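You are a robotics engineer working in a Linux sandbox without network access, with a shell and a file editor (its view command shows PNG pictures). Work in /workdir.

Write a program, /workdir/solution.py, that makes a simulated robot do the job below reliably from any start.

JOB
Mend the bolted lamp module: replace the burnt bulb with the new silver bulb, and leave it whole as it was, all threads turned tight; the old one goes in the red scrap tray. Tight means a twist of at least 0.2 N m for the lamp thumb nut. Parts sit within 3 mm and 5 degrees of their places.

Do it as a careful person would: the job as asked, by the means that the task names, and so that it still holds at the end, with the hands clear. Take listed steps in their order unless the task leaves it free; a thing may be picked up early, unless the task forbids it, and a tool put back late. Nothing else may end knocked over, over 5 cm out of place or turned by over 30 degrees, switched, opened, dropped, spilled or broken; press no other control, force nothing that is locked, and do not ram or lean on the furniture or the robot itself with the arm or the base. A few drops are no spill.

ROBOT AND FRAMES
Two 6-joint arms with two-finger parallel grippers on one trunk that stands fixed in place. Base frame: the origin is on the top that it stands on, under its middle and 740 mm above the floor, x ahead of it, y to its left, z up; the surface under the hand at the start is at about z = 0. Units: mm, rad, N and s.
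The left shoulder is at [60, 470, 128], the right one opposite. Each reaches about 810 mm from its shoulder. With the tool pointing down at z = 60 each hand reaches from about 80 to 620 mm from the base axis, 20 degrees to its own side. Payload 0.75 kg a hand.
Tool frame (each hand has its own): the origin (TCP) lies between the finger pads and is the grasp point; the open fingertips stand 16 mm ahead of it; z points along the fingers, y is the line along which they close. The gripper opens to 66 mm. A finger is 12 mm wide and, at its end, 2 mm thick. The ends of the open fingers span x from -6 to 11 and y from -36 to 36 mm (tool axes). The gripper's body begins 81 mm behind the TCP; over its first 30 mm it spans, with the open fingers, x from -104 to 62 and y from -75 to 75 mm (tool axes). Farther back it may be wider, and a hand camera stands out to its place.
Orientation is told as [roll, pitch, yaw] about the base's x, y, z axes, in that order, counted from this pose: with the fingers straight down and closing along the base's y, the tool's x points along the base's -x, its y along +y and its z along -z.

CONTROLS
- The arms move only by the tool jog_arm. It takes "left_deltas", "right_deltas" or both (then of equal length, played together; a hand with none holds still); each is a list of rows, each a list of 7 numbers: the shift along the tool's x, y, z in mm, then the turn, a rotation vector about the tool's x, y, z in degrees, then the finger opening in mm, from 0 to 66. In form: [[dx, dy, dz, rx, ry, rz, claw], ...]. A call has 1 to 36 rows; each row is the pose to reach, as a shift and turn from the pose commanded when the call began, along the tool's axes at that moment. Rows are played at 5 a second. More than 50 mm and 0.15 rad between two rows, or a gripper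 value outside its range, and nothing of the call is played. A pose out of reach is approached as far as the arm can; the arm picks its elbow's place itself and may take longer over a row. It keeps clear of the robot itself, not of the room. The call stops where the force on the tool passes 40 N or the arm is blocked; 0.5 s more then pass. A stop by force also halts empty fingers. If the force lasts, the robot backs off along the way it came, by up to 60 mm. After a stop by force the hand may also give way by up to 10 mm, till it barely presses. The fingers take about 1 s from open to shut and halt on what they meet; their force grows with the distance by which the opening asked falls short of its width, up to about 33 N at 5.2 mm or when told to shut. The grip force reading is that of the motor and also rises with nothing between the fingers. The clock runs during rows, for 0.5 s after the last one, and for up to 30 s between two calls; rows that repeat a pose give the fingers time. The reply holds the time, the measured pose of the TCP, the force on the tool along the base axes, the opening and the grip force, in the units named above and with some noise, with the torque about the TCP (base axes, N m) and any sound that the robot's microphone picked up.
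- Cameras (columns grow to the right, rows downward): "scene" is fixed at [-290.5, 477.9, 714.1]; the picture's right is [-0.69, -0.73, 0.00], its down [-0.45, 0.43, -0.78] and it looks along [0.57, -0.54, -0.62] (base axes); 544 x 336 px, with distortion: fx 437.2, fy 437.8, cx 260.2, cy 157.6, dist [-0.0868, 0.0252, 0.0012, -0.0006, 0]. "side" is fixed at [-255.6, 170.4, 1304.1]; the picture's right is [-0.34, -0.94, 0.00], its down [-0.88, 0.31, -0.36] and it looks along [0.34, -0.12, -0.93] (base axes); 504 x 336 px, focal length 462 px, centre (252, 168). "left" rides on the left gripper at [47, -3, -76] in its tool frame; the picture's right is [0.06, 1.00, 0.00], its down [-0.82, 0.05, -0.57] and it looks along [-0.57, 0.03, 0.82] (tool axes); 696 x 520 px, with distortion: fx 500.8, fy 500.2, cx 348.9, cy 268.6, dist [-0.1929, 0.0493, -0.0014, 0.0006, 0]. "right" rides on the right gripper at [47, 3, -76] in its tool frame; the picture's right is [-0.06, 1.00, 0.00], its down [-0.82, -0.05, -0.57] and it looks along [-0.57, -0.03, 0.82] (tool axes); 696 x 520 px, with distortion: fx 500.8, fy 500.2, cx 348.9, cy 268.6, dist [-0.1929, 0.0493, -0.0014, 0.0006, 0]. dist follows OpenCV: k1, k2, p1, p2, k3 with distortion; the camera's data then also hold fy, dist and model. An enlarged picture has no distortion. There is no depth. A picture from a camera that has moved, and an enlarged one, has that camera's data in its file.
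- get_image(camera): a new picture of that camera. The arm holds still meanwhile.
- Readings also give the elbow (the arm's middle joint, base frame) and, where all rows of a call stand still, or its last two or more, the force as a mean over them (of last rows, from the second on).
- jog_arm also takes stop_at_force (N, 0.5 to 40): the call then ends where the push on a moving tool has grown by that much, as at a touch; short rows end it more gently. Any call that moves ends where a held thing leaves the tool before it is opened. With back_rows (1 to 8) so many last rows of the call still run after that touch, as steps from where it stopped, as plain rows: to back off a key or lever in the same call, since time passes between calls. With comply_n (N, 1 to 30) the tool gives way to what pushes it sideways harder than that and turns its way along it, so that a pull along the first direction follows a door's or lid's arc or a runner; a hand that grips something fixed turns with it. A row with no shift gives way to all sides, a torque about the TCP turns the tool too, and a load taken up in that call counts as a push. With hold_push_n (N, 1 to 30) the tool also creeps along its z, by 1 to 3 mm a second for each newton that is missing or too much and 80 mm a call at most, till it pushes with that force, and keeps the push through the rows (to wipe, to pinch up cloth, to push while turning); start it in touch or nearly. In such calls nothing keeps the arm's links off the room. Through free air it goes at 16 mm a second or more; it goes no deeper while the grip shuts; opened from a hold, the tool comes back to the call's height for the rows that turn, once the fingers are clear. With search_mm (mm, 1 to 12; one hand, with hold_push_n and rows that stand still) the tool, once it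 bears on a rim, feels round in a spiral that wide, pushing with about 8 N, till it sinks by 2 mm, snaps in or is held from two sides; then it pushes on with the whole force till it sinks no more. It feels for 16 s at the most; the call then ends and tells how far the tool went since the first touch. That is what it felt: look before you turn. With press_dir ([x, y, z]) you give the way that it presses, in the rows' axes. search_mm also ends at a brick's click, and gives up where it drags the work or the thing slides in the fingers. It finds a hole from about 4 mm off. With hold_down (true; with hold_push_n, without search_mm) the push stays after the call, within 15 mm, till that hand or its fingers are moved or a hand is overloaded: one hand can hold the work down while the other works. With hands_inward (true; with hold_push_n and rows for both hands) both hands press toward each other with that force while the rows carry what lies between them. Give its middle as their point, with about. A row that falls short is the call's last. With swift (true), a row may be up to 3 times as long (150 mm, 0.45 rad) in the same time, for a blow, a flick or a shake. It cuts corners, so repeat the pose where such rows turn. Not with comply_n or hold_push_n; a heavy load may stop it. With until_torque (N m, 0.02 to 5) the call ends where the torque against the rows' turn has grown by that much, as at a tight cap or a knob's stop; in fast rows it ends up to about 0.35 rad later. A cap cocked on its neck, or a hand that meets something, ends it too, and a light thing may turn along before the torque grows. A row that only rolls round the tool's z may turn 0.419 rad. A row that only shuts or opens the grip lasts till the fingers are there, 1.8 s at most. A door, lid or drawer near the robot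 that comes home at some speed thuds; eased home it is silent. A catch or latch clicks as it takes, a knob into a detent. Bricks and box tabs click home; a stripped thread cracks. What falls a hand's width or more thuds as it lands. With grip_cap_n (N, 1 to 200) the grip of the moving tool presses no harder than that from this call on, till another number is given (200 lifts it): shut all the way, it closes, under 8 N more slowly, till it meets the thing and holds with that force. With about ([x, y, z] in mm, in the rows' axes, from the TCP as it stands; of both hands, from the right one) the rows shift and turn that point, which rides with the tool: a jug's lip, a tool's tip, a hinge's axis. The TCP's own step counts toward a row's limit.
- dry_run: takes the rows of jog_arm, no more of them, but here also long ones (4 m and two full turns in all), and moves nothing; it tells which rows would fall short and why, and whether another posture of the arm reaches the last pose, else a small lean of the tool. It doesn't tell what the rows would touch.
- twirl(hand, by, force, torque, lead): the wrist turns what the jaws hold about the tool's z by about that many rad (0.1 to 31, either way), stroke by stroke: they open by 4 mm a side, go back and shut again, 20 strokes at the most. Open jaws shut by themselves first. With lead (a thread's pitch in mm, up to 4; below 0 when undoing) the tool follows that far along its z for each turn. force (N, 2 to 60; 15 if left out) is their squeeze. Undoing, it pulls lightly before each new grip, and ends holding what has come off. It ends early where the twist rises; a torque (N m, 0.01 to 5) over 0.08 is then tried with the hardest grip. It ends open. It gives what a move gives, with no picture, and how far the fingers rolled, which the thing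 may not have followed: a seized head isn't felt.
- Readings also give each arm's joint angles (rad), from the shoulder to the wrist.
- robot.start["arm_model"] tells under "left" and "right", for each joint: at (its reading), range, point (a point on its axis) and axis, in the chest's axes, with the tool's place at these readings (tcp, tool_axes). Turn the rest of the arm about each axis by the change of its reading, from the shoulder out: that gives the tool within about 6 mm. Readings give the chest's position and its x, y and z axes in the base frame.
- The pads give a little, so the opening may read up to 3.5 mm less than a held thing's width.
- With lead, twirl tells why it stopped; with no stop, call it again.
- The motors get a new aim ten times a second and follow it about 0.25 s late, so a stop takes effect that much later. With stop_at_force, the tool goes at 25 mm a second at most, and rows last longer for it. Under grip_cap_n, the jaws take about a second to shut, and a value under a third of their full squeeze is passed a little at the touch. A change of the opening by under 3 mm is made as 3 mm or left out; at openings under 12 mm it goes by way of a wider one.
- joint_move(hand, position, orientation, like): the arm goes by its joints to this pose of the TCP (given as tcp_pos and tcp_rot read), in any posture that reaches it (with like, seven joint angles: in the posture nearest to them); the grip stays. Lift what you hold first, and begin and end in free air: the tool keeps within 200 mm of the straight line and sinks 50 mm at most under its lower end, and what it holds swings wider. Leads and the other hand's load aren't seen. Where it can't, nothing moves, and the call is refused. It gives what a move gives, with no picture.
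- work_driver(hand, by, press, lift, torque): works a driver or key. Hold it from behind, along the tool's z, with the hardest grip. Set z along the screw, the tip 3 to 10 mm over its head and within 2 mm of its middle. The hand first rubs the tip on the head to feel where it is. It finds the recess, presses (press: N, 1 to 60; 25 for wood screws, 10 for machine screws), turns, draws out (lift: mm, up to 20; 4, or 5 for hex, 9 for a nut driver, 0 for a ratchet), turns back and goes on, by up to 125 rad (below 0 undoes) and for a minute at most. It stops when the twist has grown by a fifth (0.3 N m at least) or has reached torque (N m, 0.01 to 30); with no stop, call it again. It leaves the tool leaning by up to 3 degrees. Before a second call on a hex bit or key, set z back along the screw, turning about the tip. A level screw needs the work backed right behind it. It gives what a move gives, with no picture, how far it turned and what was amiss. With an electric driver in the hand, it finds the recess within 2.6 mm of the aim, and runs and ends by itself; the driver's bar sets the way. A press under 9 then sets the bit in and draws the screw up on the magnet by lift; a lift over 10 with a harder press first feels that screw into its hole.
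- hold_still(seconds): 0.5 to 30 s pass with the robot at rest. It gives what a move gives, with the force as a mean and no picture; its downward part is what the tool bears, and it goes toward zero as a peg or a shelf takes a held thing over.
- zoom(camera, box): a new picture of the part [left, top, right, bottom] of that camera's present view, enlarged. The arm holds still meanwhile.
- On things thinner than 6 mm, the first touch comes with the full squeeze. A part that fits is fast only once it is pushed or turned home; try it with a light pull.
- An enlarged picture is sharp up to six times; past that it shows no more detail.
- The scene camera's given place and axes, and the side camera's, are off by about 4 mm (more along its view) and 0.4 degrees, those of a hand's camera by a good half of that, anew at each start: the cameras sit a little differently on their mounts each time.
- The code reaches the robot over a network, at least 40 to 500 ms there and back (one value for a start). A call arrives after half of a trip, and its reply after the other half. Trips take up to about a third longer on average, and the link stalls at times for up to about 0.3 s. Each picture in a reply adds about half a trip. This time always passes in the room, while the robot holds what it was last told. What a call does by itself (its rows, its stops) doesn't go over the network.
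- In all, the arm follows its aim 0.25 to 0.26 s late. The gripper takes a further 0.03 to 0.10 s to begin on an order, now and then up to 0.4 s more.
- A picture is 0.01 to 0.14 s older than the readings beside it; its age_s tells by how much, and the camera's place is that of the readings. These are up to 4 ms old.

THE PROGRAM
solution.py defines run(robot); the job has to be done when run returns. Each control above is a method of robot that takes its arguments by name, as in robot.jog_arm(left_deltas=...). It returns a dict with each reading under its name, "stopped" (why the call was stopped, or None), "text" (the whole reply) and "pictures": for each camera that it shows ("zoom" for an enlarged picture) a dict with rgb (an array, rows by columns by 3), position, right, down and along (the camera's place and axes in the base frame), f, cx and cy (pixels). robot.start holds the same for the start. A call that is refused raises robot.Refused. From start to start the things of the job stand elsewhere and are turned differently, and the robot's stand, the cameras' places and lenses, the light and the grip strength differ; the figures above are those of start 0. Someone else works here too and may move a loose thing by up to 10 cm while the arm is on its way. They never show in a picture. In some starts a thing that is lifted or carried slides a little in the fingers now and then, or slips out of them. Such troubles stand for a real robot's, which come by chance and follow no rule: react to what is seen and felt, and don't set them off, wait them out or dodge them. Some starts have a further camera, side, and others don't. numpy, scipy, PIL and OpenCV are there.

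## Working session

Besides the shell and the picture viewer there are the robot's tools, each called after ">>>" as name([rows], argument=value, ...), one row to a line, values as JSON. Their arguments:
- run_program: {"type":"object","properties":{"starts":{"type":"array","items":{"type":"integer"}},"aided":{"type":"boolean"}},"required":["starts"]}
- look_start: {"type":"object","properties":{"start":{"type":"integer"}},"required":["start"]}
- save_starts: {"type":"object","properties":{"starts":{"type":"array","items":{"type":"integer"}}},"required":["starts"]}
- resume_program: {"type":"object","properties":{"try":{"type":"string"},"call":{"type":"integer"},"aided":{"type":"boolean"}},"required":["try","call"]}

Start 0 reads:
time: 0.0
left_tcp_pos: [305.7, 180.0, 246.3]
left_tcp_rot: [0.009, 0.005, -0.002]
left_contact_force: [0.4, 0.0, 0.3]
left_ft_torque: [-0.02, -0.01, 0.0]
left_finger_gap: 66.0
left_grasp_force: 0.1
left_joint angles: [0.869, 0.079, 0.0, 1.412, 0.0, 1.66, 0.867]
left_elbow: [114.0, 407.0, 422.0]
right_tcp_pos: [275.1, -93.7, 279.0]
right_tcp_rot: [-0.012, 0.005, 0.0]
right_contact_force: [0.4, 0.7, -0.2]
right_ft_torque: [-0.01, -0.03, 0.0]
right_finger_gap: 66.0
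right_grasp_force: 0.1
right_joint angles: [1.052, 0.307, 0.0, 0.984, 0.0, 1.864, 1.051]
right_elbow: [132.9, -341.9, 396.2]
chest position: [0.0, -0.1, 128.0]
chest axes: [[1.0, -0.0002, 0.0], [0.0002, 1.0, 0.0], [0.0, 0.0, 1.0]]
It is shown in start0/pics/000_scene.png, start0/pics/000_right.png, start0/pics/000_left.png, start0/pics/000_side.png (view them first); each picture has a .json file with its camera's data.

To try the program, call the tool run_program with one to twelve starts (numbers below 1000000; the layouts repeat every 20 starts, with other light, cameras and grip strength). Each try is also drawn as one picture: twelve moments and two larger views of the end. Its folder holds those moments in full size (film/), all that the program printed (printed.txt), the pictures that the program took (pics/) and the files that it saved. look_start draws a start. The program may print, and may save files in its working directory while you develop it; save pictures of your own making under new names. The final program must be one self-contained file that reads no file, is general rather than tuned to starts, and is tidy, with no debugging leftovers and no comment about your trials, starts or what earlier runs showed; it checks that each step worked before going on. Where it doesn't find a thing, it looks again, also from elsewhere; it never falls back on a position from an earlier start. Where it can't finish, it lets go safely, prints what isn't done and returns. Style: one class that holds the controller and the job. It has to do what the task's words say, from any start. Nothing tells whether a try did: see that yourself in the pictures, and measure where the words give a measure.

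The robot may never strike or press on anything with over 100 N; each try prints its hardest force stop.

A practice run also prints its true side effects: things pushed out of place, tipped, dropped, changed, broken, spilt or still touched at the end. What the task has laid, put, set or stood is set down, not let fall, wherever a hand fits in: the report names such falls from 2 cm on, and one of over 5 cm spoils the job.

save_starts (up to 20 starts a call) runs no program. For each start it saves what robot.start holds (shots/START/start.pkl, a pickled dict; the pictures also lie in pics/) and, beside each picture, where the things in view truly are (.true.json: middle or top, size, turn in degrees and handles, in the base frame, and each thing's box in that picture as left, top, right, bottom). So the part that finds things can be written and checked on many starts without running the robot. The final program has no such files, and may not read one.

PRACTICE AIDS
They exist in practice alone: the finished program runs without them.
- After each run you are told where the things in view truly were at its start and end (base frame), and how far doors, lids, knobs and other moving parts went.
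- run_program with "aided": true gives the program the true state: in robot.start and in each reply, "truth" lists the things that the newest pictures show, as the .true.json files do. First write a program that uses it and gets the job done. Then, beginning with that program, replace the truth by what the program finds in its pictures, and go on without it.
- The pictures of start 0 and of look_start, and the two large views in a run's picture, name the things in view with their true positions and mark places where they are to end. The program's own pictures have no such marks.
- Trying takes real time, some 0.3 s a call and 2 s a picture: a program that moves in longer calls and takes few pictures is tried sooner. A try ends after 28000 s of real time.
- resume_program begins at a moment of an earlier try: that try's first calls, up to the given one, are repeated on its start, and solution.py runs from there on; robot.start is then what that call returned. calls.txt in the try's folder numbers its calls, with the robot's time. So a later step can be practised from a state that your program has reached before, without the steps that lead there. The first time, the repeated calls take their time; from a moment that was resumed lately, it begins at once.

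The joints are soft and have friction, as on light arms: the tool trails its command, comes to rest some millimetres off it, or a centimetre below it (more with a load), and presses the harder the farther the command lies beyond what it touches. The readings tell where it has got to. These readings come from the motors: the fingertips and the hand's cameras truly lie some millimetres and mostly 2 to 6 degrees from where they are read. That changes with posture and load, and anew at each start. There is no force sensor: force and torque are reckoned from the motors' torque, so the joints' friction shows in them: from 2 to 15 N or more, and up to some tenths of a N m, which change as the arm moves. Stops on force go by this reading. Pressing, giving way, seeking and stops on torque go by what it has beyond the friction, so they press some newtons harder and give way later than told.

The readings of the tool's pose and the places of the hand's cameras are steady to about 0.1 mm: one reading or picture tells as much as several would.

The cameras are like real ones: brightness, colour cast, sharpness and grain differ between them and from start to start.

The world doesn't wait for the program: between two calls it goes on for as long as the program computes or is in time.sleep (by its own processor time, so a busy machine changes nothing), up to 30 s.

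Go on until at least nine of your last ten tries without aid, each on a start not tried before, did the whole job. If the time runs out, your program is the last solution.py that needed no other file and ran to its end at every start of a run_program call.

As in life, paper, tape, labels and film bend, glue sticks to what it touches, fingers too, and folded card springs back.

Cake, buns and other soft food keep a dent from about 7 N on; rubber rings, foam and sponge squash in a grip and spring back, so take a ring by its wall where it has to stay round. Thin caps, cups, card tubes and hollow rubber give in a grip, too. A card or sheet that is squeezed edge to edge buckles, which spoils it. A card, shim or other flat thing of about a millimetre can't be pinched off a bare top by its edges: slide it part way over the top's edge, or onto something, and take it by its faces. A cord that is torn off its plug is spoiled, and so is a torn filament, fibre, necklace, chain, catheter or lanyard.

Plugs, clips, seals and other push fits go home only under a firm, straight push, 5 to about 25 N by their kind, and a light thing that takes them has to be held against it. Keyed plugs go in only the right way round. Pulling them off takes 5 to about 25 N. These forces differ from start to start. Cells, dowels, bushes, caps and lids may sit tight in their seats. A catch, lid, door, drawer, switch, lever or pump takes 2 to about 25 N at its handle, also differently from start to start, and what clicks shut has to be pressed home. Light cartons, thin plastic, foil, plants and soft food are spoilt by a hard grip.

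```bash
cd /workdir; ls -laR . | head -50; cat start0/pics/*.json; nproc; free -g; python3 -c "import sys, cv2, numpy, scipy; print(sys.version, cv2.__version__, numpy.__version__, scipy.__version__)"
```

```text
.:
total 16
drwxr-xr-x  4 agent agent 4096 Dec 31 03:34 .
drwxr-xr-x 22 root  root  4096 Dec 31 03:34 ..
drwxr-xr-x  2 agent agent 4096 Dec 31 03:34 pics
drwxr-xr-x  3 agent agent 4096 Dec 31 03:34 start0

./pics:
total 8
drwxr-xr-x 2 agent agent 4096 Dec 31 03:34 .
drwxr-xr-x 4 agent agent 4096 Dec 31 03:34 ..

./start0:
total 12
drwxr-xr-x 3 agent agent 4096 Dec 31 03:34 .
drwxr-xr-x 4 agent agent 4096 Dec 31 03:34 ..
drwxr-xr-x 2 agent agent 4096 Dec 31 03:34 pics

./start0/pics:
total 1552
drwxr-xr-x 2 agent agent   4096 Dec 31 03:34 .
drwxr-xr-x 3 agent agent   4096 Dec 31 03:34 ..
-rw-r--r-- 1 agent agent    274 Jan  1  1970 000_left.json
-rw-r--r-- 1 agent agent 544590 Jan  1  1970 000_left.png
-rw-r--r-- 1 agent agent    273 Jan  1  1970 000_right.json
-rw-r--r-- 1 agent agent 438224 Jan  1  1970 000_right.png
-rw-r--r-- 1 agent agent    276 Jan  1  1970 000_scene.json
-rw-r--r-- 1 agent agent 314219 Jan  1  1970 000_scene.png
-rw-r--r-- 1 agent agent    198 Jan  1  1970 000_side.json
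-rw-r--r-- 1 agent agent 264784 Jan  1  1970 000_side.png
{"position": [258.9, 177.0, 322.0], "right": [-0.0568, 0.9983, 0.0086], "down": [0.8203, 0.0416, 0.5704], "along": [0.5691, 0.0394, -0.8213], "f": 500.8, "cx": 348.9, "cy": 268.6, "fy": 500.2, "dist": [-0.1929, 0.0493, -0.0014, 0.0006, 0], "model": "radial", "age_s": 0.047}{"position": [228.2, -90.1, 354.5], "right": [0.062, 0.998, -0.0117], "down": [0.8204, -0.0443, 0.5702], "along": [0.5685, -0.045, -0.8214], "f": 500.8, "cx": 348.9, "cy": 268.6, "fy": 500.2, "dist": [-0.1929, 0.0493, -0.0014, 0.0006, 0], "model": "radial", "age_s": 0.026}{"position": [-290.5, 477.9, 714.1], "right": [-0.6879, -0.7258, 0.0], "down": [-0.4503, 0.4268, -0.7843], "along": [0.5692, -0.5395, -0.6204], "f": 437.2, "cx": 260.2, "cy": 157.6, "fy": 437.8, "dist": [-0.0868, 0.0252, 0.0012, -0.0006, 0], "model": "radial", "age_s": 0.053}{"position": [-255.6, 170.4, 1304.1], "right": [-0.3363, -0.9417, 0.0], "down": [-0.8778, 0.3135, -0.3622], "along": [0.3411, -0.1218, -0.9321], "f": 461.6, "cx": 252.0, "cy": 168.0, "age_s": 0.031}2
               total        used        free      shared  buff/cache   available
Mem:               3           0           3           0           0           3
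Swap:              0           0           0
3.13.15 (main, Aug  5 2026, 12:25:43) [GCC 15.3.0] 4.12.0 2.3.5 1.16.1
```

View /workdir/start0/pics/000_scene.png

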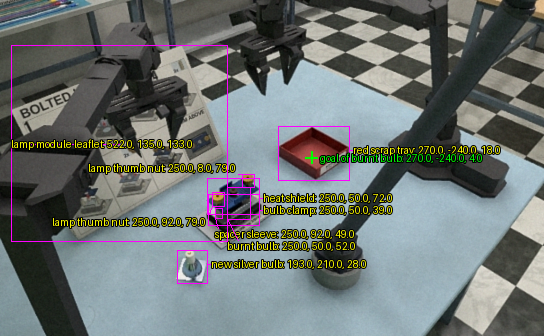

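View /workdir/start0/pics/000_right.png

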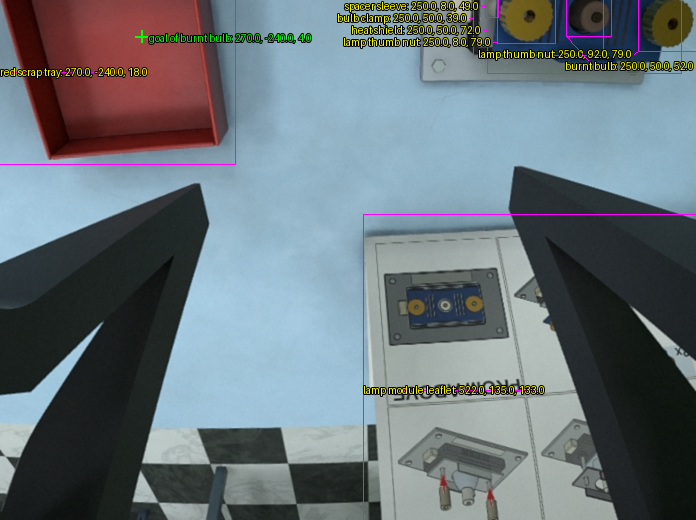

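View /workdir/start0/pics/000_left.png

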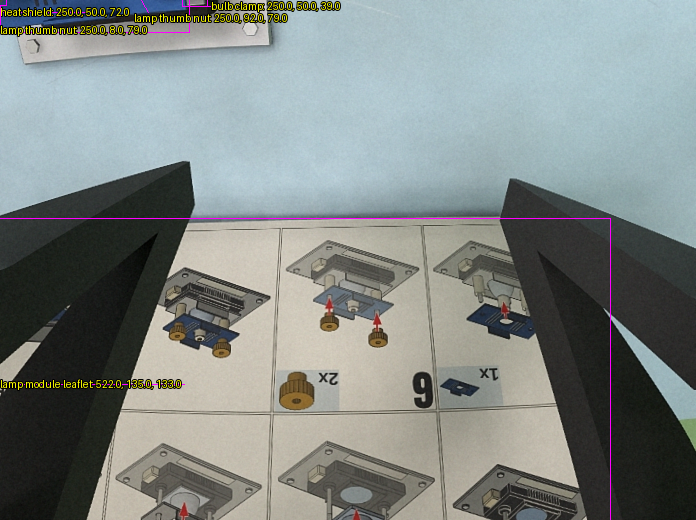

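View /workdir/start0/pics/000_side.png

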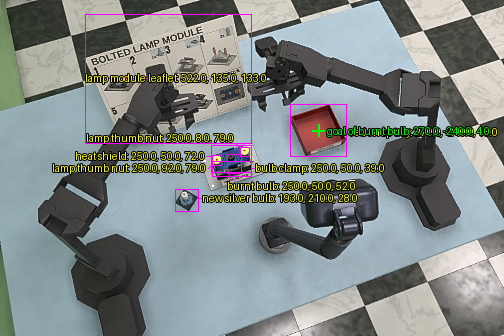

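>>> save_starts(starts=[0,1,2,3,4,5,6,7,8,9,10,11,12,13,14,15,16,17,18,19])

```text
shots/0: start.pkl, pics/000_scene.true.json, pics/000_right.true.json, pics/000_left.true.json, pics/000_side.true.json
shots/1: start.pkl, pics/000_scene.true.json, pics/000_right.true.json, pics/000_left.true.json, pics/000_side.true.json
shots/2: start.pkl, pics/000_scene.true.json, pics/000_right.true.json, pics/000_left.true.json, pics/000_side.true.json
shots/3: start.pkl, pics/000_scene.true.json, pics/000_right.true.json, pics/000_left.true.json, pics/000_side.true.json
shots/4: start.pkl, pics/000_scene.true.json, pics/000_right.true.json, pics/000_left.true.json, pics/000_side.true.json
shots/5: start.pkl, pics/000_scene.true.json, pics/000_right.true.json, pics/000_left.true.json, pics/000_side.true.json
shots/6: start.pkl, pics/000_scene.true.json, pics/000_right.true.json, pics/000_left.true.json, pics/000_side.true.json
shots/7: start.pkl, pics/000_scene.true.json, pics/000_right.true.json, pics/000_left.true.json, pics/000_side.true.json
shots/8: start.pkl, pics/000_scene.true.json, pics/000_right.true.json, pics/000_left.true.json, pics/000_side.true.json
shots/9: start.pkl, pics/000_scene.true.json, pics/000_right.true.json, pics/000_left.true.json, pics/000_side.true.json
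shots/10: start.pkl, pics/000_scene.true.json, pics/000_right.true.json, pics/000_left.true.json, pics/000_side.true.json
shots/11: start.pkl, pics/000_scene.true.json, pics/000_right.true.json, pics/000_left.true.json, pics/000_side.true.json
shots/12: start.pkl, pics/000_scene.true.json, pics/000_right.true.json, pics/000_left.true.json, pics/000_side.true.json
shots/13: start.pkl, pics/000_scene.true.json, pics/000_right.true.json, pics/000_left.true.json, pics/000_side.true.json
shots/14: start.pkl, pics/000_scene.true.json, pics/000_right.true.json, pics/000_left.true.json, pics/000_side.true.json
shots/15: start.pkl, pics/000_scene.true.json, pics/000_right.true.json, pics/000_left.true.json, pics/000_side.true.json
shots/16: start.pkl, pics/000_scene.true.json, pics/000_right.true.json, pics/000_left.true.json, pics/000_side.true.json
shots/17: start.pkl, pics/000_scene.true.json, pics/000_right.true.json, pics/000_left.true.json, pics/000_side.true.json
shots/18: start.pkl, pics/000_scene.true.json, pics/000_right.true.json, pics/000_left.true.json, pics/000_side.true.json
shots/19: start.pkl, pics/000_scene.true.json, pics/000_right.true.json, pics/000_left.true.json, pics/000_side.true.json
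```

```bash
cd /workdir; ls shots/0 shots/0/pics; cat shots/0/pics/000_scene.true.json; echo; python3 -c "
import pickle
d=pickle.load(open('shots/0/start.pkl','rb'))
for k,v in d.items():
    if k=='pictures':
        for c,p in v.items():
            print(c,{a:(b.shape if a=='rgb' else b) for a,b in p.items()})
    else: print(k,':',v)
"
```

```text
shots/0:
pics
start.pkl

shots/0/pics:
000_left.json
000_left.png
000_left.true.json
000_right.json
000_right.png
000_right.true.json
000_scene.json
000_scene.png
000_scene.true.json
000_side.json
000_side.png
000_side.true.json
{"time_s": 0.0, "things": [{"name": "new silver bulb", "centre": [193.0, 210.0, 28.0], "size": [50.0, 50.0, 56.0], "yaw": -50.0, "tilt": 0, "foot_top_z": [0.0, 56.0], "box": [177, 250, 207, 283]}, {"name": "bulb clamp", "centre": [250.0, 50.0, 39.0], "size": [106.0, 52.0, 17.0], "yaw": -90.0, "tilt": 0, "foot_top_z": [30.0, 47.0], "box": [208, 194, 259, 225]}, {"name": "heat shield", "centre": [250.0, 50.0, 72.0], "size": [106.0, 52.0, 15.0], "yaw": -90.0, "tilt": 0, "foot_top_z": [65.0, 80.0], "box": [207, 178, 259, 214]}, {"name": "spacer sleeve", "centre": [250.0, 92.0, 49.0], "size": [15.0, 15.0, 32.0], "yaw": -90.0, "tilt": 0, "foot_top_z": [33.0, 65.0], "box": [215, 208, 222, 218]}, {"name": "spacer sleeve", "centre": [250.0, 8.0, 49.0], "size": [15.0, 15.0, 32.0], "yaw": -90.0, "tilt": 0, "foot_top_z": [33.0, 65.0]}, {"name": "lamp thumb nut", "centre": [250.0, 92.0, 79.0], "size": [26.0, 26.0, 22.0], "yaw": -90.0, "tilt": 0, "foot_top_z": [68.0, 90.0], "box": [212, 192, 224, 206]}, {"name": "lamp thumb nut", "centre": [250.0, 8.0, 79.0], "size": [26.0, 26.0, 22.0], "yaw": -90.0, "tilt": 0, "foot_top_z": [68.0, 90.0], "box": [242, 174, 254, 187]}, {"name": "burnt bulb", "centre": [250.0, 50.0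, 52.0], "size": [50.0, 50.0, 56.0], "yaw": -90.0, "tilt": 0, "foot_top_z": [24.0, 80.0], "box": [227, 187, 250, 219]}, {"name": "red scrap tray", "top": [270.0, -240.0, 4.0], "size": [120.0, 120.0], "yaw": -90.0}, {"name": "lamp module leaflet", "centre": [522.0, 135.0, 133.0], "size": [420.0, 193.0, 265.0], "yaw": -89.0, "tilt": 0, "foot_top_z": [0.0, 265.0], "box": [11, 45, 227, 241]}, {"name": "red scrap tray", "centre": [270.0, -240.0, 18.0], "size": [130.0, 130.0, 35.0], "yaw": -90.0, "tilt": 0, "foot_top_z": [0.0, 35.0], "box": [278, 126, 349, 180]}]}
stopped : None
text : time: 0.0
left_tcp_pos: [305.7, 180.0, 246.3]
left_tcp_rot: [0.009, 0.005, -0.002]
left_contact_force: [0.4, 0.0, 0.3]
left_ft_torque: [-0.02, -0.01, 0.0]
left_finger_gap: 66.0
left_grasp_force: 0.1
left_joint angles: [0.869, 0.079, 0.0, 1.412, 0.0, 1.66, 0.867]
left_elbow: [114.0, 407.0, 422.0]
right_tcp_pos: [275.1, -93.7, 279.0]
right_tcp_rot: [-0.012, 0.005, 0.0]
right_contact_force: [0.4, 0.7, -0.2]
right_ft_torque: [-0.01, -0.03, 0.0]
right_finger_gap: 66.0
right_grasp_force: 0.1
right_joint angles: [1.052, 0.307, 0.0, 0.984, 0.0, 1.864, 1.051]
right_elbow: [132.9, -341.9, 396.2]
chest position: [0.0, -0.1, 128.0]
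chest axes: [[1.0, -0.0002, 0.0], [0.0002, 1.0, 0.0], [0.0, 0.0, 1.0]]
time : 0.0
left_tcp_pos : [305.7, 180.0, 246.3]
left_tcp_rot : [0.009, 0.005, -0.002]
left_contact_force : [0.4, 0.0, 0.3]
left_ft_torque : [-0.02, -0.01, 0.0]
left_finger_gap : 66.0
left_grasp_force : 0.1
left_joint angles : [0.869, 0.079, 0.0, 1.412, 0.0, 1.66, 0.867]
left_elbow : [114.0, 407.0, 422.0]
right_tcp_pos : [275.1, -93.7, 279.0]
right_tcp_rot : [-0.012, 0.005, 0.0]
right_contact_force : [0.4, 0.7, -0.2]
right_ft_torque : [-0.01, -0.03, 0.0]
right_finger_gap : 66.0
right_grasp_force : 0.1
right_joint angles : [1.052, 0.307, 0.0, 0.984, 0.0, 1.864, 1.051]
right_elbow : [132.9, -341.9, 396.2]
chest position : [0.0, -0.1, 128.0]
chest axes : [[1.0, -0.0002, 0.0], [0.0002, 1.0, 0.0], [0.0, 0.0, 1.0]]
scene {'position': array([-290.5,  477.9,  714.1]), 'right': array([-0.6879, -0.7258,  0.    ]), 'down': array([-0.4503,  0.4268, -0.7843]), 'along': array([ 0.5692, -0.5395, -0.6204]), 'f': 437.2, 'cx': 260.2, 'cy': 157.6, 'fy': 437.8, 'dist': array([-0.0868,  0.0252,  0.0012, -0.0006,  0.    ]), 'model': 'radial', 'age_s': 0.053, 'rgb': (336, 544, 3)}
right {'position': array([228.2, -90.1, 354.5]), 'right': array([ 0.062 ,  0.998 , -0.0117]), 'down': array([ 0.8204, -0.0443,  0.5702]), 'along': array([ 0.5685, -0.045 , -0.8214]), 'f': 500.8, 'cx': 348.9, 'cy': 268.6, 'fy': 500.2, 'dist': array([-0.1929,  0.0493, -0.0014,  0.0006,  0.    ]), 'model': 'radial', 'age_s': 0.026, 'rgb': (520, 696, 3)}
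left {'position': array([258.9, 177. , 322. ]), 'right': array([-0.0568,  0.9983,  0.0086]), 'down': array([0.8203, 0.0416, 0.5704]), 'along': array([ 0.5691,  0.0394, -0.8213]), 'f': 500.8, 'cx': 348.9, 'cy': 268.6, 'fy': 500.2, 'dist': array([-0.1929,  0.0493, -0.0014,  0.0006,  0.    ]), 'model': 'radial', 'age_s': 0.047, 'rgb': (520, 696, 3)}
side {'position': array([-255.6,  170.4, 1304.1]), 'right': array([-0.3363, -0.9417,  0.    ]), 'down': array([-0.8778,  0.3135, -0.3622]), 'along': array([ 0.3411, -0.1218, -0.9321]), 'f': 461.6, 'cx': 252.0, 'cy': 168.0, 'age_s': 0.031, 'rgb': (336, 504, 3)}
arm_model : {'left': {'at': [0.86882, 0.07906, 0.00017, 1.41284, -0.00052, 1.65998, 0.86708], 'range': [[-3.05433, 3.05433], [-1.81514, 1.22173], [0.0, 0.0], [0.03491, 3.10669], [-3.05433, 3.05433], [-1.8326, 2.19911], [-3.05433, 3.05433]], 'point': [[60.0, 470.0, -48.0], [60.0, 470.0, 0.0], [60.0, 470.0, 0.0], [113.6, 406.6, 294.4], [242.4, 254.3, 310.2], [306.7, 178.2, 318.0], [306.1, 179.1, 213.3]], 'axis': [[0.0, 0.0, -1.0], [0.7636, 0.6457, 0.0], [0.0, 0.0, 0.0], [0.7636, 0.6457, 0.0], [-0.6437, 0.7613, -0.0788], [0.7636, 0.6457, 0.0005], [0.0062, -0.0082, 0.9999]], 'slides': [False, False, False, False, False, False, False], 'tcp': [305.6, 179.8, 118.3], 'tool_axes': [[-1.0, 0.001, 0.0055], [0.001, 1.0, 0.0082], [-0.0054, 0.0082, -1.0]]}, 'right': {'at': [1.05191, 0.30788, 0.0, 0.98367, 0.00017, 1.86349, 1.05139], 'range': [[-3.05433, 3.05433], [-1.81514, 1.22173], [0.0, 0.0], [0.03491, 3.10669], [-3.05433, 3.05433], [-1.8326, 2.19911], [-3.05433, 3.05433]], 'point': [[60.0, -470.0, -48.0], [60.0, -470.0, 0.0], [60.0, -470.0, 0.0], [133.2, -341.8, 267.9], [228.6, -174.8, 323.0], [276.3, -91.4, 350.6], [275.6, -92.6, 245.8]], 'axis': [[0.0, 0.0, 1.0], [-0.8683, 0.496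, 0.0], [0.0, 0.0, 0.0], [-0.8683, 0.496, 0.0], [0.4768, 0.8347, 0.2756], [-0.8683, 0.496, 0.0001], [-0.0067, -0.0116, -0.9999]], 'slides': [False, False, False, False, False, False, False], 'tcp': [275.0, -93.7, 150.9], 'tool_axes': [[-1.0, 0.0003, 0.0059], [0.0002, 0.9999, -0.0116], [-0.0059, -0.0116, -0.9999]]}}
```

```bash
cd /workdir; python3 -c "
import pickle, json, glob
for s in range(20):
    d=pickle.load(open(f'shots/{s}/start.pkl','rb'))
    print('== ',s, list(d['pictures']), d['left_tcp_pos'], d['right_tcp_pos'], d['left_tcp_rot'], d['right_tcp_rot'], d['chest position'], d['pictures']['scene']['position'], d['pictures']['scene']['rgb'].shape, d['pictures']['left']['f'])
    t=json.load(open(f'shots/{s}/pics/000_scene.true.json'))
    for th in t['things']:
        print('   ',th['name'], th.get('centre',th.get('top')), th['size'], th['yaw'], th.get('foot_top_z'))
"
```

```text
==  0 ['scene', 'right', 'left', 'side'] [305.7, 180.0, 246.3] [275.1, -93.7, 279.0] [0.009, 0.005, -0.002] [-0.012, 0.005, 0.0] [0.0, -0.1, 128.0] [-290.5  477.9  714.1] (336, 544, 3) 500.8
    new silver bulb [193.0, 210.0, 28.0] [50.0, 50.0, 56.0] -50.0 [0.0, 56.0]
    bulb clamp [250.0, 50.0, 39.0] [106.0, 52.0, 17.0] -90.0 [30.0, 47.0]
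    heat shield [250.0, 50.0, 72.0] [106.0, 52.0, 15.0] -90.0 [65.0, 80.0]
    spacer sleeve [250.0, 92.0, 49.0] [15.0, 15.0, 32.0] -90.0 [33.0, 65.0]
    spacer sleeve [250.0, 8.0, 49.0] [15.0, 15.0, 32.0] -90.0 [33.0, 65.0]
    lamp thumb nut [250.0, 92.0, 79.0] [26.0, 26.0, 22.0] -90.0 [68.0, 90.0]
    lamp thumb nut [250.0, 8.0, 79.0] [26.0, 26.0, 22.0] -90.0 [68.0, 90.0]
    burnt bulb [250.0, 50.0, 52.0] [50.0, 50.0, 56.0] -90.0 [24.0, 80.0]
    red scrap tray [270.0, -240.0, 4.0] [120.0, 120.0] -90.0 None
    lamp module leaflet [522.0, 135.0, 133.0] [420.0, 193.0, 265.0] -89.0 [0.0, 265.0]
    red scrap tray [270.0, -240.0, 18.0] [130.0, 130.0, 35.0] -90.0 [0.0, 35.0]
==  1 ['scene', 'right', 'left', 'side'] [351.1, 228.0, 246.6] [331.7, -125.0, 244.8] [0.007, 0.007, -0.002] [-0.008, 0.007, 0.002] [-0.0, 0.0, 128.0] [-246.6  367.8  792.5] (336, 544, 3) 500.8
    new silver bulb [183.0, 210.0, 28.0] [50.0, 50.0, 56.0] -51.0 [0.0, 56.0]
    bulb clamp [250.0, 50.0, 39.0] [106.0, 52.0, 17.0] -90.0 [30.0, 47.0]
    heat shield [250.0, 50.0, 72.0] [106.0, 52.0, 15.0] -90.0 [65.0, 80.0]
    lamp thumb nut [250.0, 92.0, 79.0] [26.0, 26.0, 22.0] -90.0 [68.0, 90.0]
    lamp thumb nut [250.0, 8.0, 79.0] [26.0, 26.0, 22.0] -90.0 [68.0, 90.0]
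    burnt bulb [250.0, 50.0, 52.0] [50.0, 50.0, 56.0] -90.0 [24.0, 80.0]
    red scrap tray [270.0, -240.0, 4.0] [120.0, 120.0] -90.0 None
    lamp module leaflet [464.0, 72.0, 133.0] [420.0, 193.0, 265.0] -81.0 [0.0, 265.0]
    red scrap tray [270.0, -240.0, 18.0] [130.0, 130.0, 35.0] -90.0 [0.0, 35.0]
==  2 ['scene', 'right', 'left', 'side'] [426.2, 383.3, 246.1] [289.8, -10.1, 244.0] [0.002, 0.011, 0.0] [-0.012, 0.005, 0.002] [0.0, -0.1, 127.9] [-564.2 -820.2 1330.6] (336, 544, 3) 500.8
    new silver bulb [197.0, 258.0, 28.0] [50.0, 50.0, 56.0] -145.0 [0.0, 56.0]
    bulb clamp [150.0, 100.0, 39.0] [106.0, 52.0, 17.0] -90.0 [30.0, 47.0]
    heat shield [150.0, 100.0, 72.0] [106.0, 52.0, 15.0] -90.0 [65.0, 80.0]
    lamp thumb nut [150.0, 142.0, 79.0] [26.0, 26.0, 22.0] -90.0 [68.0, 90.0]
    lamp thumb nut [150.0, 58.0, 79.0] [26.0, 26.0, 22.0] -90.0 [68.0, 90.0]
    burnt bulb [150.0, 100.0, 52.0] [50.0, 50.0, 56.0] -90.0 [24.0, 80.0]
    red scrap tray [170.0, -190.0, 4.0] [120.0, 120.0] -90.0 None
    lamp module leaflet [387.0, 164.0, 133.0] [420.0, 193.0, 265.0] -96.0 [0.0, 265.0]
    red scrap tray [170.0, -190.0, 18.0] [130.0, 130.0, 35.0] -90.0 [0.0, 35.0]
==  3 ['scene', 'right', 'left', 'side'] [288.6, 35.2, 244.6] [280.9, -215.8, 303.1] [0.012, 0.005, -0.004] [-0.007, 0.009, 0.002] [0.1, -0.0, 128.1] [-363.6 -468.2  755.3] (336, 544, 3) 500.8
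    new silver bulb [128.0, 69.0, 28.0] [50.0, 50.0, 56.0] -150.0 [0.0, 56.0]
    bulb clamp [250.0, -50.0, 39.0] [106.0, 52.0, 17.0] -90.0 [30.0, 47.0]
    heat shield [250.0, -50.0, 72.0] [106.0, 52.0, 15.0] -90.0 [65.0, 80.0]
    spacer sleeve [250.0, -92.0, 49.0] [15.0, 15.0, 32.0] -90.0 [33.0, 65.0]
    lamp thumb nut [250.0, -8.0, 79.0] [26.0, 26.0, 22.0] -90.0 [68.0, 90.0]
    lamp thumb nut [250.0, -92.0, 79.0] [26.0, 26.0, 22.0] -90.0 [68.0, 90.0]
    burnt bulb [250.0, -50.0, 52.0] [50.0, 50.0, 56.0] -90.0 [24.0, 80.0]
    red scrap tray [270.0, -340.0, 4.0] [120.0, 120.0] -90.0 None
    lamp module leaflet [508.0, -76.0, 133.0] [420.0, 193.0, 265.0] -106.0 [0.0, 265.0]
    red scrap tray [270.0, -340.0, 18.0] [130.0, 130.0, 35.0] -90.0 [0.0, 35.0]
==  4 ['scene', 'right', 'left', 'side'] [343.6, 88.1, 244.3] [386.0, -294.1, 246.5] [0.011, 0.007, 0.0] [-0.002, 0.011, 0.002] [0.1, -0.1, 128.1] [-374.9 -715.4 1023.8] (336, 544, 3) 500.8
    new silver bulb [159.0, 174.0, 28.0] [50.0, 50.0, 56.0] 161.0 [0.0, 56.0]
    bulb clamp [150.0, 0.0, 39.0] [106.0, 52.0, 17.0] -90.0 [30.0, 47.0]
    heat shield [150.0, 0.0, 72.0] [106.0, 52.0, 15.0] -90.0 [65.0, 80.0]
    spacer sleeve [150.0, -42.0, 49.0] [15.0, 15.0, 32.0] -90.0 [33.0, 65.0]
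    lamp thumb nut [150.0, 42.0, 79.0] [26.0, 26.0, 22.0] -90.0 [68.0, 90.0]
    lamp thumb nut [150.0, -42.0, 79.0] [26.0, 26.0, 22.0] -90.0 [68.0, 90.0]
    burnt bulb [150.0, 0.0, 52.0] [50.0, 50.0, 56.0] -90.0 [24.0, 80.0]
    red scrap tray [170.0, -290.0, 4.0] [120.0, 120.0] -90.0 None
    lamp module leaflet [446.0, 36.0, 133.0] [420.0, 193.0, 265.0] -94.0 [0.0, 265.0]
    red scrap tray [170.0, -290.0, 18.0] [130.0, 130.0, 35.0] -90.0 [0.0, 35.0]
==  5 ['scene', 'right', 'left', 'side'] [376.9, 357.3, 291.7] [395.6, -469.9, 204.6] [0.006, 0.009, 0.0] [-0.002, 0.011, 0.003] [0.0, 0.0, 127.9] [-111.2  534.6  862.6] (336, 544, 3) 500.8
    new silver bulb [196.0, 240.0, 28.0] [50.0, 50.0, 56.0] 157.0 [0.0, 56.0]
    bulb clamp [150.0, 100.0, 39.0] [106.0, 52.0, 17.0] -90.0 [30.0, 47.0]
    heat shield [150.0, 100.0, 72.0] [106.0, 52.0, 15.0] -90.0 [65.0, 80.0]
    lamp thumb nut [150.0, 142.0, 79.0] [26.0, 26.0, 22.0] -90.0 [68.0, 90.0]
    lamp thumb nut [150.0, 58.0, 79.0] [26.0, 26.0, 22.0] -90.0 [68.0, 90.0]
    burnt bulb [150.0, 100.0, 52.0] [50.0, 50.0, 56.0] -90.0 [24.0, 80.0]
    red scrap tray [170.0, -190.0, 4.0] [120.0, 120.0] -90.0 None
    lamp module leaflet [389.0, 139.0, 133.0] [420.0, 193.0, 265.0] -104.0 [0.0, 265.0]
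    red scrap tray [170.0, -190.0, 18.0] [130.0, 130.0, 35.0] -90.0 [0.0, 35.0]
==  6 ['scene', 'right', 'left', 'side'] [343.6, 239.4, 245.7] [272.1, -101.2, 293.1] [0.009, 0.009, -0.002] [-0.011, 0.007, 0.0] [0.0, -0.0, 127.9] [-232.7  422.1  770.6] (336, 544, 3) 500.8
    new silver bulb [310.0, 301.0, 28.0] [50.0, 50.0, 56.0] -90.0 [0.0, 56.0]
    bulb clamp [250.0, 50.0, 39.0] [106.0, 52.0, 17.0] -90.0 [30.0, 47.0]
    heat shield [250.0, 50.0, 72.0] [106.0, 52.0, 15.0] -90.0 [65.0, 80.0]
    spacer sleeve [250.0, 92.0, 49.0] [15.0, 15.0, 32.0] -90.0 [33.0, 65.0]
    spacer sleeve [250.0, 8.0, 49.0] [15.0, 15.0, 32.0] -90.0 [33.0, 65.0]
    lamp thumb nut [250.0, 92.0, 79.0] [26.0, 26.0, 22.0] -90.0 [68.0, 90.0]
    lamp thumb nut [250.0, 8.0, 79.0] [26.0, 26.0, 22.0] -90.0 [68.0, 90.0]
    burnt bulb [250.0, 50.0, 52.0] [50.0, 50.0, 56.0] -90.0 [24.0, 80.0]
    red scrap tray [270.0, -240.0, 4.0] [120.0, 120.0] -90.0 None
    red scrap tray [270.0, -240.0, 18.0] [130.0, 130.0, 35.0] -90.0 [0.0, 35.0]
    lamp module leaflet [522.0, -22.0, 133.0] [420.0, 193.0, 265.0] -87.0 [0.0, 265.0]
==  7 ['scene', 'right', 'left', 'side'] [341.6, 95.9, 244.3] [334.2, -252.6, 267.6] [0.01, 0.007, -0.002] [-0.005, 0.005, 0.0] [-0.0, -0.1, 128.0] [-258.7  443.1 1044.1] (336, 544, 3) 500.8
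    new silver bulb [369.0, 60.0, 28.0] [50.0, 50.0, 56.0] -122.0 [0.0, 56.0]
    bulb clamp [250.0, 0.0, 39.0] [106.0, 52.0, 17.0] -90.0 [30.0, 47.0]
    heat shield [250.0, 0.0, 72.0] [106.0, 52.0, 15.0] -90.0 [65.0, 80.0]
    lamp thumb nut [250.0, 42.0, 79.0] [26.0, 26.0, 22.0] -90.0 [68.0, 90.0]
    lamp thumb nut [250.0, -42.0, 79.0] [26.0, 26.0, 22.0] -90.0 [68.0, 90.0]
    burnt bulb [250.0, 0.0, 52.0] [50.0, 50.0, 56.0] -90.0 [24.0, 80.0]
    red scrap tray [270.0, -290.0, 4.0] [120.0, 120.0] -90.0 None
    red scrap tray [270.0, -290.0, 18.0] [130.0, 130.0, 35.0] -90.0 [0.0, 35.0]
    lamp module leaflet [529.0, -66.0, 133.0] [420.0, 193.0, 265.0] -87.0 [0.0, 265.0]
==  8 ['scene', 'right', 'left', 'side'] [323.1, 145.8, 245.4] [333.3, -119.9, 245.3] [0.011, 0.007, -0.002] [-0.009, 0.007, 0.002] [0.2, 0.1, 128.1] [-391.8 -670.6  988.3] (336, 544, 3) 500.8
    new silver bulb [165.0, -34.0, 28.0] [50.0, 50.0, 56.0] 7.0 [0.0, 56.0]
    bulb clamp [200.0, 100.0, 39.0] [106.0, 52.0, 17.0] -90.0 [30.0, 47.0]
    heat shield [200.0, 100.0, 72.0] [106.0, 52.0, 15.0] -90.0 [65.0, 80.0]
    spacer sleeve [200.0, 58.0, 49.0] [15.0, 15.0, 32.0] -90.0 [33.0, 65.0]
    lamp thumb nut [200.0, 142.0, 79.0] [26.0, 26.0, 22.0] -90.0 [68.0, 90.0]
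    lamp thumb nut [200.0, 58.0, 79.0] [26.0, 26.0, 22.0] -90.0 [68.0, 90.0]
    burnt bulb [200.0, 100.0, 52.0] [50.0, 50.0, 56.0] -90.0 [24.0, 80.0]
    red scrap tray [220.0, -190.0, 4.0] [120.0, 120.0] -90.0 None
    lamp module leaflet [412.0, 230.0, 133.0] [420.0, 193.0, 265.0] -85.0 [0.0, 265.0]
    red scrap tray [220.0, -190.0, 18.0] [130.0, 130.0, 35.0] -90.0 [0.0, 35.0]
==  9 ['scene', 'right', 'left', 'side'] [354.7, 222.5, 245.3] [341.9, -93.1, 244.9] [0.005, 0.007, -0.001] [-0.011, 0.009, 0.0] [0.1, -0.1, 128.0] [-490.6 -783.2  877.2] (336, 544, 3) 500.8
    new silver bulb [91.0, 194.0, 28.0] [50.0, 50.0, 56.0] -24.0 [0.0, 56.0]
    bulb clamp [150.0, 50.0, 39.0] [106.0, 52.0, 17.0] -90.0 [30.0, 47.0]
    heat shield [150.0, 50.0, 72.0] [106.0, 52.0, 15.0] -90.0 [65.0, 80.0]
    spacer sleeve [150.0, 8.0, 49.0] [15.0, 15.0, 32.0] -90.0 [33.0, 65.0]
    lamp thumb nut [150.0, 92.0, 79.0] [26.0, 26.0, 22.0] -90.0 [68.0, 90.0]
    lamp thumb nut [150.0, 8.0, 79.0] [26.0, 26.0, 22.0] -90.0 [68.0, 90.0]
    burnt bulb [150.0, 50.0, 52.0] [50.0, 50.0, 56.0] -90.0 [24.0, 80.0]
    red scrap tray [170.0, -240.0, 4.0] [120.0, 120.0] -90.0 None
    lamp module leaflet [384.0, 15.0, 133.0] [420.0, 193.0, 265.0] -98.0 [0.0, 265.0]
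    red scrap tray [170.0, -240.0, 18.0] [130.0, 130.0, 35.0] -90.0 [0.0, 35.0]
==  10 ['scene', 'right', 'left', 'side'] [302.0, 185.6, 246.1] [333.6, -117.9, 245.0] [0.01, 0.005, -0.002] [-0.009, 0.005, 0.002] [0.0, -0.1, 128.0] [-174.5  505.2  665.3] (336, 544, 3) 500.8
    new silver bulb [276.0, 194.0, 28.0] [50.0, 50.0, 56.0] -163.0 [0.0, 56.0]
    bulb clamp [200.0, 50.0, 39.0] [106.0, 52.0, 17.0] -90.0 [30.0, 47.0]
    heat shield [200.0, 50.0, 72.0] [106.0, 52.0, 15.0] -90.0 [65.0, 80.0]
    spacer sleeve [200.0, 92.0, 49.0] [15.0, 15.0, 32.0] -90.0 [33.0, 65.0]
    lamp thumb nut [200.0, 92.0, 79.0] [26.0, 26.0, 22.0] -90.0 [68.0, 90.0]
    lamp thumb nut [200.0, 8.0, 79.0] [26.0, 26.0, 22.0] -90.0 [68.0, 90.0]
    burnt bulb [200.0, 50.0, 52.0] [50.0, 50.0, 56.0] -90.0 [24.0, 80.0]
    red scrap tray [220.0, -240.0, 4.0] [120.0, 120.0] -90.0 None
    lamp module leaflet [479.0, 2.0, 133.0] [420.0, 193.0, 265.0] -88.0 [0.0, 265.0]
    red scrap tray [220.0, -240.0, 18.0] [130.0, 130.0, 35.0] -90.0 [0.0, 35.0]
==  11 ['scene', 'right', 'left', 'side'] [289.9, 12.0, 243.7] [343.4, -238.9, 246.2] [0.014, 0.007, -0.003] [-0.005, 0.008, 0.002] [-0.1, 0.2, 127.9] [1178.3 -251.6  819.1] (336, 544, 3) 500.8
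    new silver bulb [264.0, 127.0, 28.0] [50.0, 50.0, 56.0] -150.0 [0.0, 56.0]
    bulb clamp [250.0, -50.0, 39.0] [106.0, 52.0, 17.0] -90.0 [30.0, 47.0]
    heat shield [250.0, -50.0, 72.0] [106.0, 52.0, 15.0] -90.0 [65.0, 80.0]
    spacer sleeve [250.0, -8.0, 49.0] [15.0, 15.0, 32.0] -90.0 [33.0, 65.0]
    spacer sleeve [250.0, -92.0, 49.0] [15.0, 15.0, 32.0] -90.0 [33.0, 65.0]
    lamp thumb nut [250.0, -8.0, 79.0] [26.0, 26.0, 22.0] -90.0 [68.0, 90.0]
    lamp thumb nut [250.0, -92.0, 79.0] [26.0, 26.0, 22.0] -90.0 [68.0, 90.0]
    burnt bulb [250.0, -50.0, 52.0] [50.0, 50.0, 56.0] -90.0 [24.0, 80.0]
    red scrap tray [270.0, -340.0, 4.0] [120.0, 120.0] -90.0 None
    red scrap tray [270.0, -340.0, 18.0] [130.0, 130.0, 35.0] -90.0 [0.0, 35.0]
    lamp module leaflet [509.0, -75.0, 133.0] [420.0, 193.0, 265.0] -88.0 [0.0, 265.0]
==  12 ['scene', 'right', 'left', 'side'] [309.3, 390.2, 316.2] [395.8, -469.7, 204.8] [0.002, 0.007, -0.002] [0.0, 0.009, -0.002] [0.1, -0.0, 127.9] [ 857.5 -220.5  844. ] (336, 544, 3) 500.8
    new silver bulb [195.0, 403.0, 28.0] [50.0, 50.0, 56.0] -165.0 [0.0, 56.0]
    bulb clamp [200.0, 150.0, 39.0] [106.0, 52.0, 17.0] -90.0 [30.0, 47.0]
    heat shield [200.0, 150.0, 72.0] [106.0, 52.0, 15.0] -90.0 [65.0, 80.0]
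    lamp thumb nut [200.0, 192.0, 79.0] [26.0, 26.0, 22.0] -90.0 [68.0, 90.0]
    lamp thumb nut [200.0, 108.0, 79.0] [26.0, 26.0, 22.0] -90.0 [68.0, 90.0]
    burnt bulb [200.0, 150.0, 52.0] [50.0, 50.0, 56.0] -90.0 [24.0, 80.0]
    red scrap tray [220.0, -140.0, 4.0] [120.0, 120.0] -90.0 None
    lamp module leaflet [399.0, 182.0, 133.0] [420.0, 193.0, 265.0] -102.0 [0.0, 265.0]
    red scrap tray [220.0, -140.0, 18.0] [130.0, 130.0, 35.0] -90.0 [0.0, 35.0]
==  13 ['scene', 'right', 'left', 'side'] [305.5, 180.0, 286.6] [348.0, -66.3, 243.6] [0.009, 0.007, -0.002] [-0.012, 0.009, 0.0] [0.1, 0.0, 128.1] [-305.8  382.5  735.1] (336, 544, 3) 500.8
    new silver bulb [191.0, 192.0, 28.0] [50.0, 50.0, 56.0] -39.0 [0.0, 56.0]
    bulb clamp [100.0, 50.0, 39.0] [106.0, 52.0, 17.0] -90.0 [30.0, 47.0]
    heat shield [100.0, 50.0, 72.0] [106.0, 52.0, 15.0] -90.0 [65.0, 80.0]
    spacer sleeve [100.0, 92.0, 49.0] [15.0, 15.0, 32.0] -90.0 [33.0, 65.0]
    lamp thumb nut [100.0, 92.0, 79.0] [26.0, 26.0, 22.0] -90.0 [68.0, 90.0]
    lamp thumb nut [100.0, 8.0, 79.0] [26.0, 26.0, 22.0] -90.0 [68.0, 90.0]
    burnt bulb [100.0, 50.0, 52.0] [50.0, 50.0, 56.0] -90.0 [24.0, 80.0]
    red scrap tray [120.0, -240.0, 4.0] [120.0, 120.0] -90.0 None
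    lamp module leaflet [381.0, -83.0, 133.0] [420.0, 193.0, 265.0] -80.0 [0.0, 265.0]
    red scrap tray [120.0, -240.0, 18.0] [130.0, 130.0, 35.0] -90.0 [0.0, 35.0]
==  14 ['scene', 'right', 'left', 'side'] [284.4, 360.6, 338.6] [396.1, -470.2, 204.7] [0.005, 0.009, 0.0] [-0.002, 0.009, 0.0] [-0.1, 0.0, 128.0] [-387.9 -567.8  762.9] (336, 544, 3) 500.8
    new silver bulb [252.0, 313.0, 28.0] [50.0, 50.0, 56.0] -152.0 [0.0, 56.0]
    bulb clamp [150.0, 100.0, 39.0] [106.0, 52.0, 17.0] -90.0 [30.0, 47.0]
    heat shield [150.0, 100.0, 72.0] [106.0, 52.0, 15.0] -90.0 [65.0, 80.0]
    spacer sleeve [150.0, 58.0, 49.0] [15.0, 15.0, 32.0] -90.0 [33.0, 65.0]
    lamp thumb nut [150.0, 142.0, 79.0] [26.0, 26.0, 22.0] -90.0 [68.0, 90.0]
    lamp thumb nut [150.0, 58.0, 79.0] [26.0, 26.0, 22.0] -90.0 [68.0, 90.0]
    burnt bulb [150.0, 100.0, 52.0] [50.0, 50.0, 56.0] -90.0 [24.0, 80.0]
    red scrap tray [170.0, -190.0, 4.0] [120.0, 120.0] -90.0 None
    lamp module leaflet [423.0, 227.0, 133.0] [420.0, 193.0, 265.0] -90.0 [0.0, 265.0]
    red scrap tray [170.0, -190.0, 18.0] [130.0, 130.0, 35.0] -90.0 [0.0, 35.0]
==  15 ['scene', 'right', 'left', 'side'] [298.6, 293.8, 333.0] [396.1, -469.8, 204.9] [0.007, 0.005, 0.0] [-0.002, 0.009, 0.005] [0.0, 0.1, 128.1] [-355.3 -921.2 1023.9] (336, 544, 3) 500.8
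    new silver bulb [101.0, 254.0, 28.0] [50.0, 50.0, 56.0] -151.0 [0.0, 56.0]
    bulb clamp [150.0, 100.0, 39.0] [106.0, 52.0, 17.0] -90.0 [30.0, 47.0]
    heat shield [150.0, 100.0, 72.0] [106.0, 52.0, 15.0] -90.0 [65.0, 80.0]
    spacer sleeve [150.0, 58.0, 49.0] [15.0, 15.0, 32.0] -90.0 [33.0, 65.0]
    lamp thumb nut [150.0, 142.0, 79.0] [26.0, 26.0, 22.0] -90.0 [68.0, 90.0]
    lamp thumb nut [150.0, 58.0, 79.0] [26.0, 26.0, 22.0] -90.0 [68.0, 90.0]
    burnt bulb [150.0, 100.0, 52.0] [50.0, 50.0, 56.0] -90.0 [24.0, 80.0]
    red scrap tray [170.0, -190.0, 4.0] [120.0, 120.0] -90.0 None
    lamp module leaflet [383.0, -2.0, 133.0] [420.0, 193.0, 265.0] -91.0 [0.0, 265.0]
    red scrap tray [170.0, -190.0, 18.0] [130.0, 130.0, 35.0] -90.0 [0.0, 35.0]
==  16 ['scene', 'right', 'left', 'side'] [342.6, 91.3, 244.6] [349.7, -229.6, 246.4] [0.009, 0.007, -0.002] [-0.005, 0.007, 0.002] [0.1, 0.0, 128.1] [-188.9 -443.3  798.1] (336, 544, 3) 500.8
    new silver bulb [346.0, 175.0, 28.0] [50.0, 50.0, 56.0] 129.0 [0.0, 56.0]
    bulb clamp [300.0, 0.0, 39.0] [106.0, 52.0, 17.0] -90.0 [30.0, 47.0]
    heat shield [300.0, 0.0, 72.0] [106.0, 52.0, 15.0] -90.0 [65.0, 80.0]
    spacer sleeve [300.0, -42.0, 49.0] [15.0, 15.0, 32.0] -90.0 [33.0, 65.0]
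    lamp thumb nut [300.0, 42.0, 79.0] [26.0, 26.0, 22.0] -90.0 [68.0, 90.0]
    lamp thumb nut [300.0, -42.0, 79.0] [26.0, 26.0, 22.0] -90.0 [68.0, 90.0]
    burnt bulb [300.0, 0.0, 52.0] [50.0, 50.0, 56.0] -90.0 [24.0, 80.0]
    red scrap tray [320.0, -290.0, 4.0] [120.0, 120.0] -90.0 None
    red scrap tray [320.0, -290.0, 18.0] [130.0, 130.0, 35.0] -90.0 [0.0, 35.0]
    lamp module leaflet [590.0, 96.0, 133.0] [420.0, 193.0, 265.0] -93.0 [0.0, 265.0]
==  17 ['scene', 'right', 'left', 'side'] [321.5, 388.5, 266.6] [395.6, -470.2, 203.9] [0.004, 0.009, -0.002] [-0.002, 0.012, 0.003] [-0.0, 0.3, 128.1] [-295.2 -674.9  738.9] (336, 544, 3) 500.8
    new silver bulb [174.0, 248.0, 28.0] [50.0, 50.0, 56.0] -119.0 [0.0, 56.0]
    bulb clamp [150.0, 100.0, 39.0] [106.0, 52.0, 17.0] -90.0 [30.0, 47.0]
    heat shield [150.0, 100.0, 72.0] [106.0, 52.0, 15.0] -90.0 [65.0, 80.0]
    spacer sleeve [150.0, 58.0, 49.0] [15.0, 15.0, 32.0] -90.0 [33.0, 65.0]
    lamp thumb nut [150.0, 142.0, 79.0] [26.0, 26.0, 22.0] -90.0 [68.0, 90.0]
    lamp thumb nut [150.0, 58.0, 79.0] [26.0, 26.0, 22.0] -90.0 [68.0, 90.0]
    burnt bulb [150.0, 100.0, 52.0] [50.0, 50.0, 56.0] -90.0 [24.0, 80.0]
    red scrap tray [170.0, -190.0, 4.0] [120.0, 120.0] -90.0 None
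    red scrap tray [170.0, -190.0, 18.0] [130.0, 130.0, 35.0] -90.0 [0.0, 35.0]
==  18 ['scene', 'right', 'left', 'side'] [384.7, 405.0, 245.8] [396.1, -470.0, 204.5] [0.004, 0.011, 0.0] [-0.002, 0.011, 0.003] [-0.1, 0.1, 128.1] [-292.3  518.1  741. ] (336, 544, 3) 500.8
    new silver bulb [231.0, 305.0, 28.0] [50.0, 50.0, 56.0] -62.0 [0.0, 56.0]
    bulb clamp [250.0, 150.0, 39.0] [106.0, 52.0, 17.0] -90.0 [30.0, 47.0]
    heat shield [250.0, 150.0, 72.0] [106.0, 52.0, 15.0] -90.0 [65.0, 80.0]
    spacer sleeve [250.0, 192.0, 49.0] [15.0, 15.0, 32.0] -90.0 [33.0, 65.0]
    lamp thumb nut [250.0, 192.0, 79.0] [26.0, 26.0, 22.0] -90.0 [68.0, 90.0]
    lamp thumb nut [250.0, 108.0, 79.0] [26.0, 26.0, 22.0] -90.0 [68.0, 90.0]
    burnt bulb [250.0, 150.0, 52.0] [50.0, 50.0, 56.0] -90.0 [24.0, 80.0]
    red scrap tray [270.0, -140.0, 4.0] [120.0, 120.0] -90.0 None
    lamp module leaflet [537.0, 169.0, 133.0] [420.0, 193.0, 265.0] -88.0 [0.0, 265.0]
    red scrap tray [270.0, -140.0, 18.0] [130.0, 130.0, 35.0] -90.0 [0.0, 35.0]
==  19 ['scene', 'right', 'left', 'side'] [310.9, 170.4, 245.7] [325.0, -141.5, 245.6] [0.009, 0.007, 0.0] [-0.009, 0.005, 0.002] [-0.1, 0.1, 127.8] [-129.6  288.2  864.2] (336, 544, 3) 500.8
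    new silver bulb [245.0, 222.0, 28.0] [50.0, 50.0, 56.0] -134.0 [0.0, 56.0]
    bulb clamp [300.0, 50.0, 39.0] [106.0, 52.0, 17.0] -90.0 [30.0, 47.0]
    heat shield [300.0, 50.0, 72.0] [106.0, 52.0, 15.0] -90.0 [65.0, 80.0]
    spacer sleeve [300.0, 92.0, 49.0] [15.0, 15.0, 32.0] -90.0 [33.0, 65.0]
    spacer sleeve [300.0, 8.0, 49.0] [15.0, 15.0, 32.0] -90.0 [33.0, 65.0]
    lamp thumb nut [300.0, 92.0, 79.0] [26.0, 26.0, 22.0] -90.0 [68.0, 90.0]
    lamp thumb nut [300.0, 8.0, 79.0] [26.0, 26.0, 22.0] -90.0 [68.0, 90.0]
    burnt bulb [300.0, 50.0, 52.0] [50.0, 50.0, 56.0] -90.0 [24.0, 80.0]
    red scrap tray [320.0, -240.0, 4.0] [120.0, 120.0] -90.0 None
    red scrap tray [320.0, -240.0, 18.0] [130.0, 130.0, 35.0] -90.0 [0.0, 35.0]
    lamp module leaflet [536.0, -52.0, 133.0] [420.0, 193.0, 265.0] -80.0 [0.0, 265.0]
```

```bash
cd /workdir; mkdir -p dev view; python3 -c "
import cv2, numpy as np
for cam in ['scene','side']:
  for k in range(2):
    ims=[]
    for s in range(k*10,k*10+10):
        im=cv2.imread(f'shots/{s}/pics/000_{cam}.png')
        if im is None: im=np.zeros((336,544,3),np.uint8)
        im=cv2.copyMakeBorder(im,0,max(0,400-im.shape[0]),0,max(0,640-im.shape[1]),cv2.BORDER_CONSTANT)[:400,:640]
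        cv2.putText(im,str(s),(5,390),0,1,(0,255,255),2)
        ims.append(im)
    ims+= [np.zeros_like(ims[0])]*2
    cv2.imwrite(f'view/{cam}{k}.png',np.vstack([np.hstack(ims[i*3:i*3+3]) for i in range(4)]))
"
```

```text
(no output)
```

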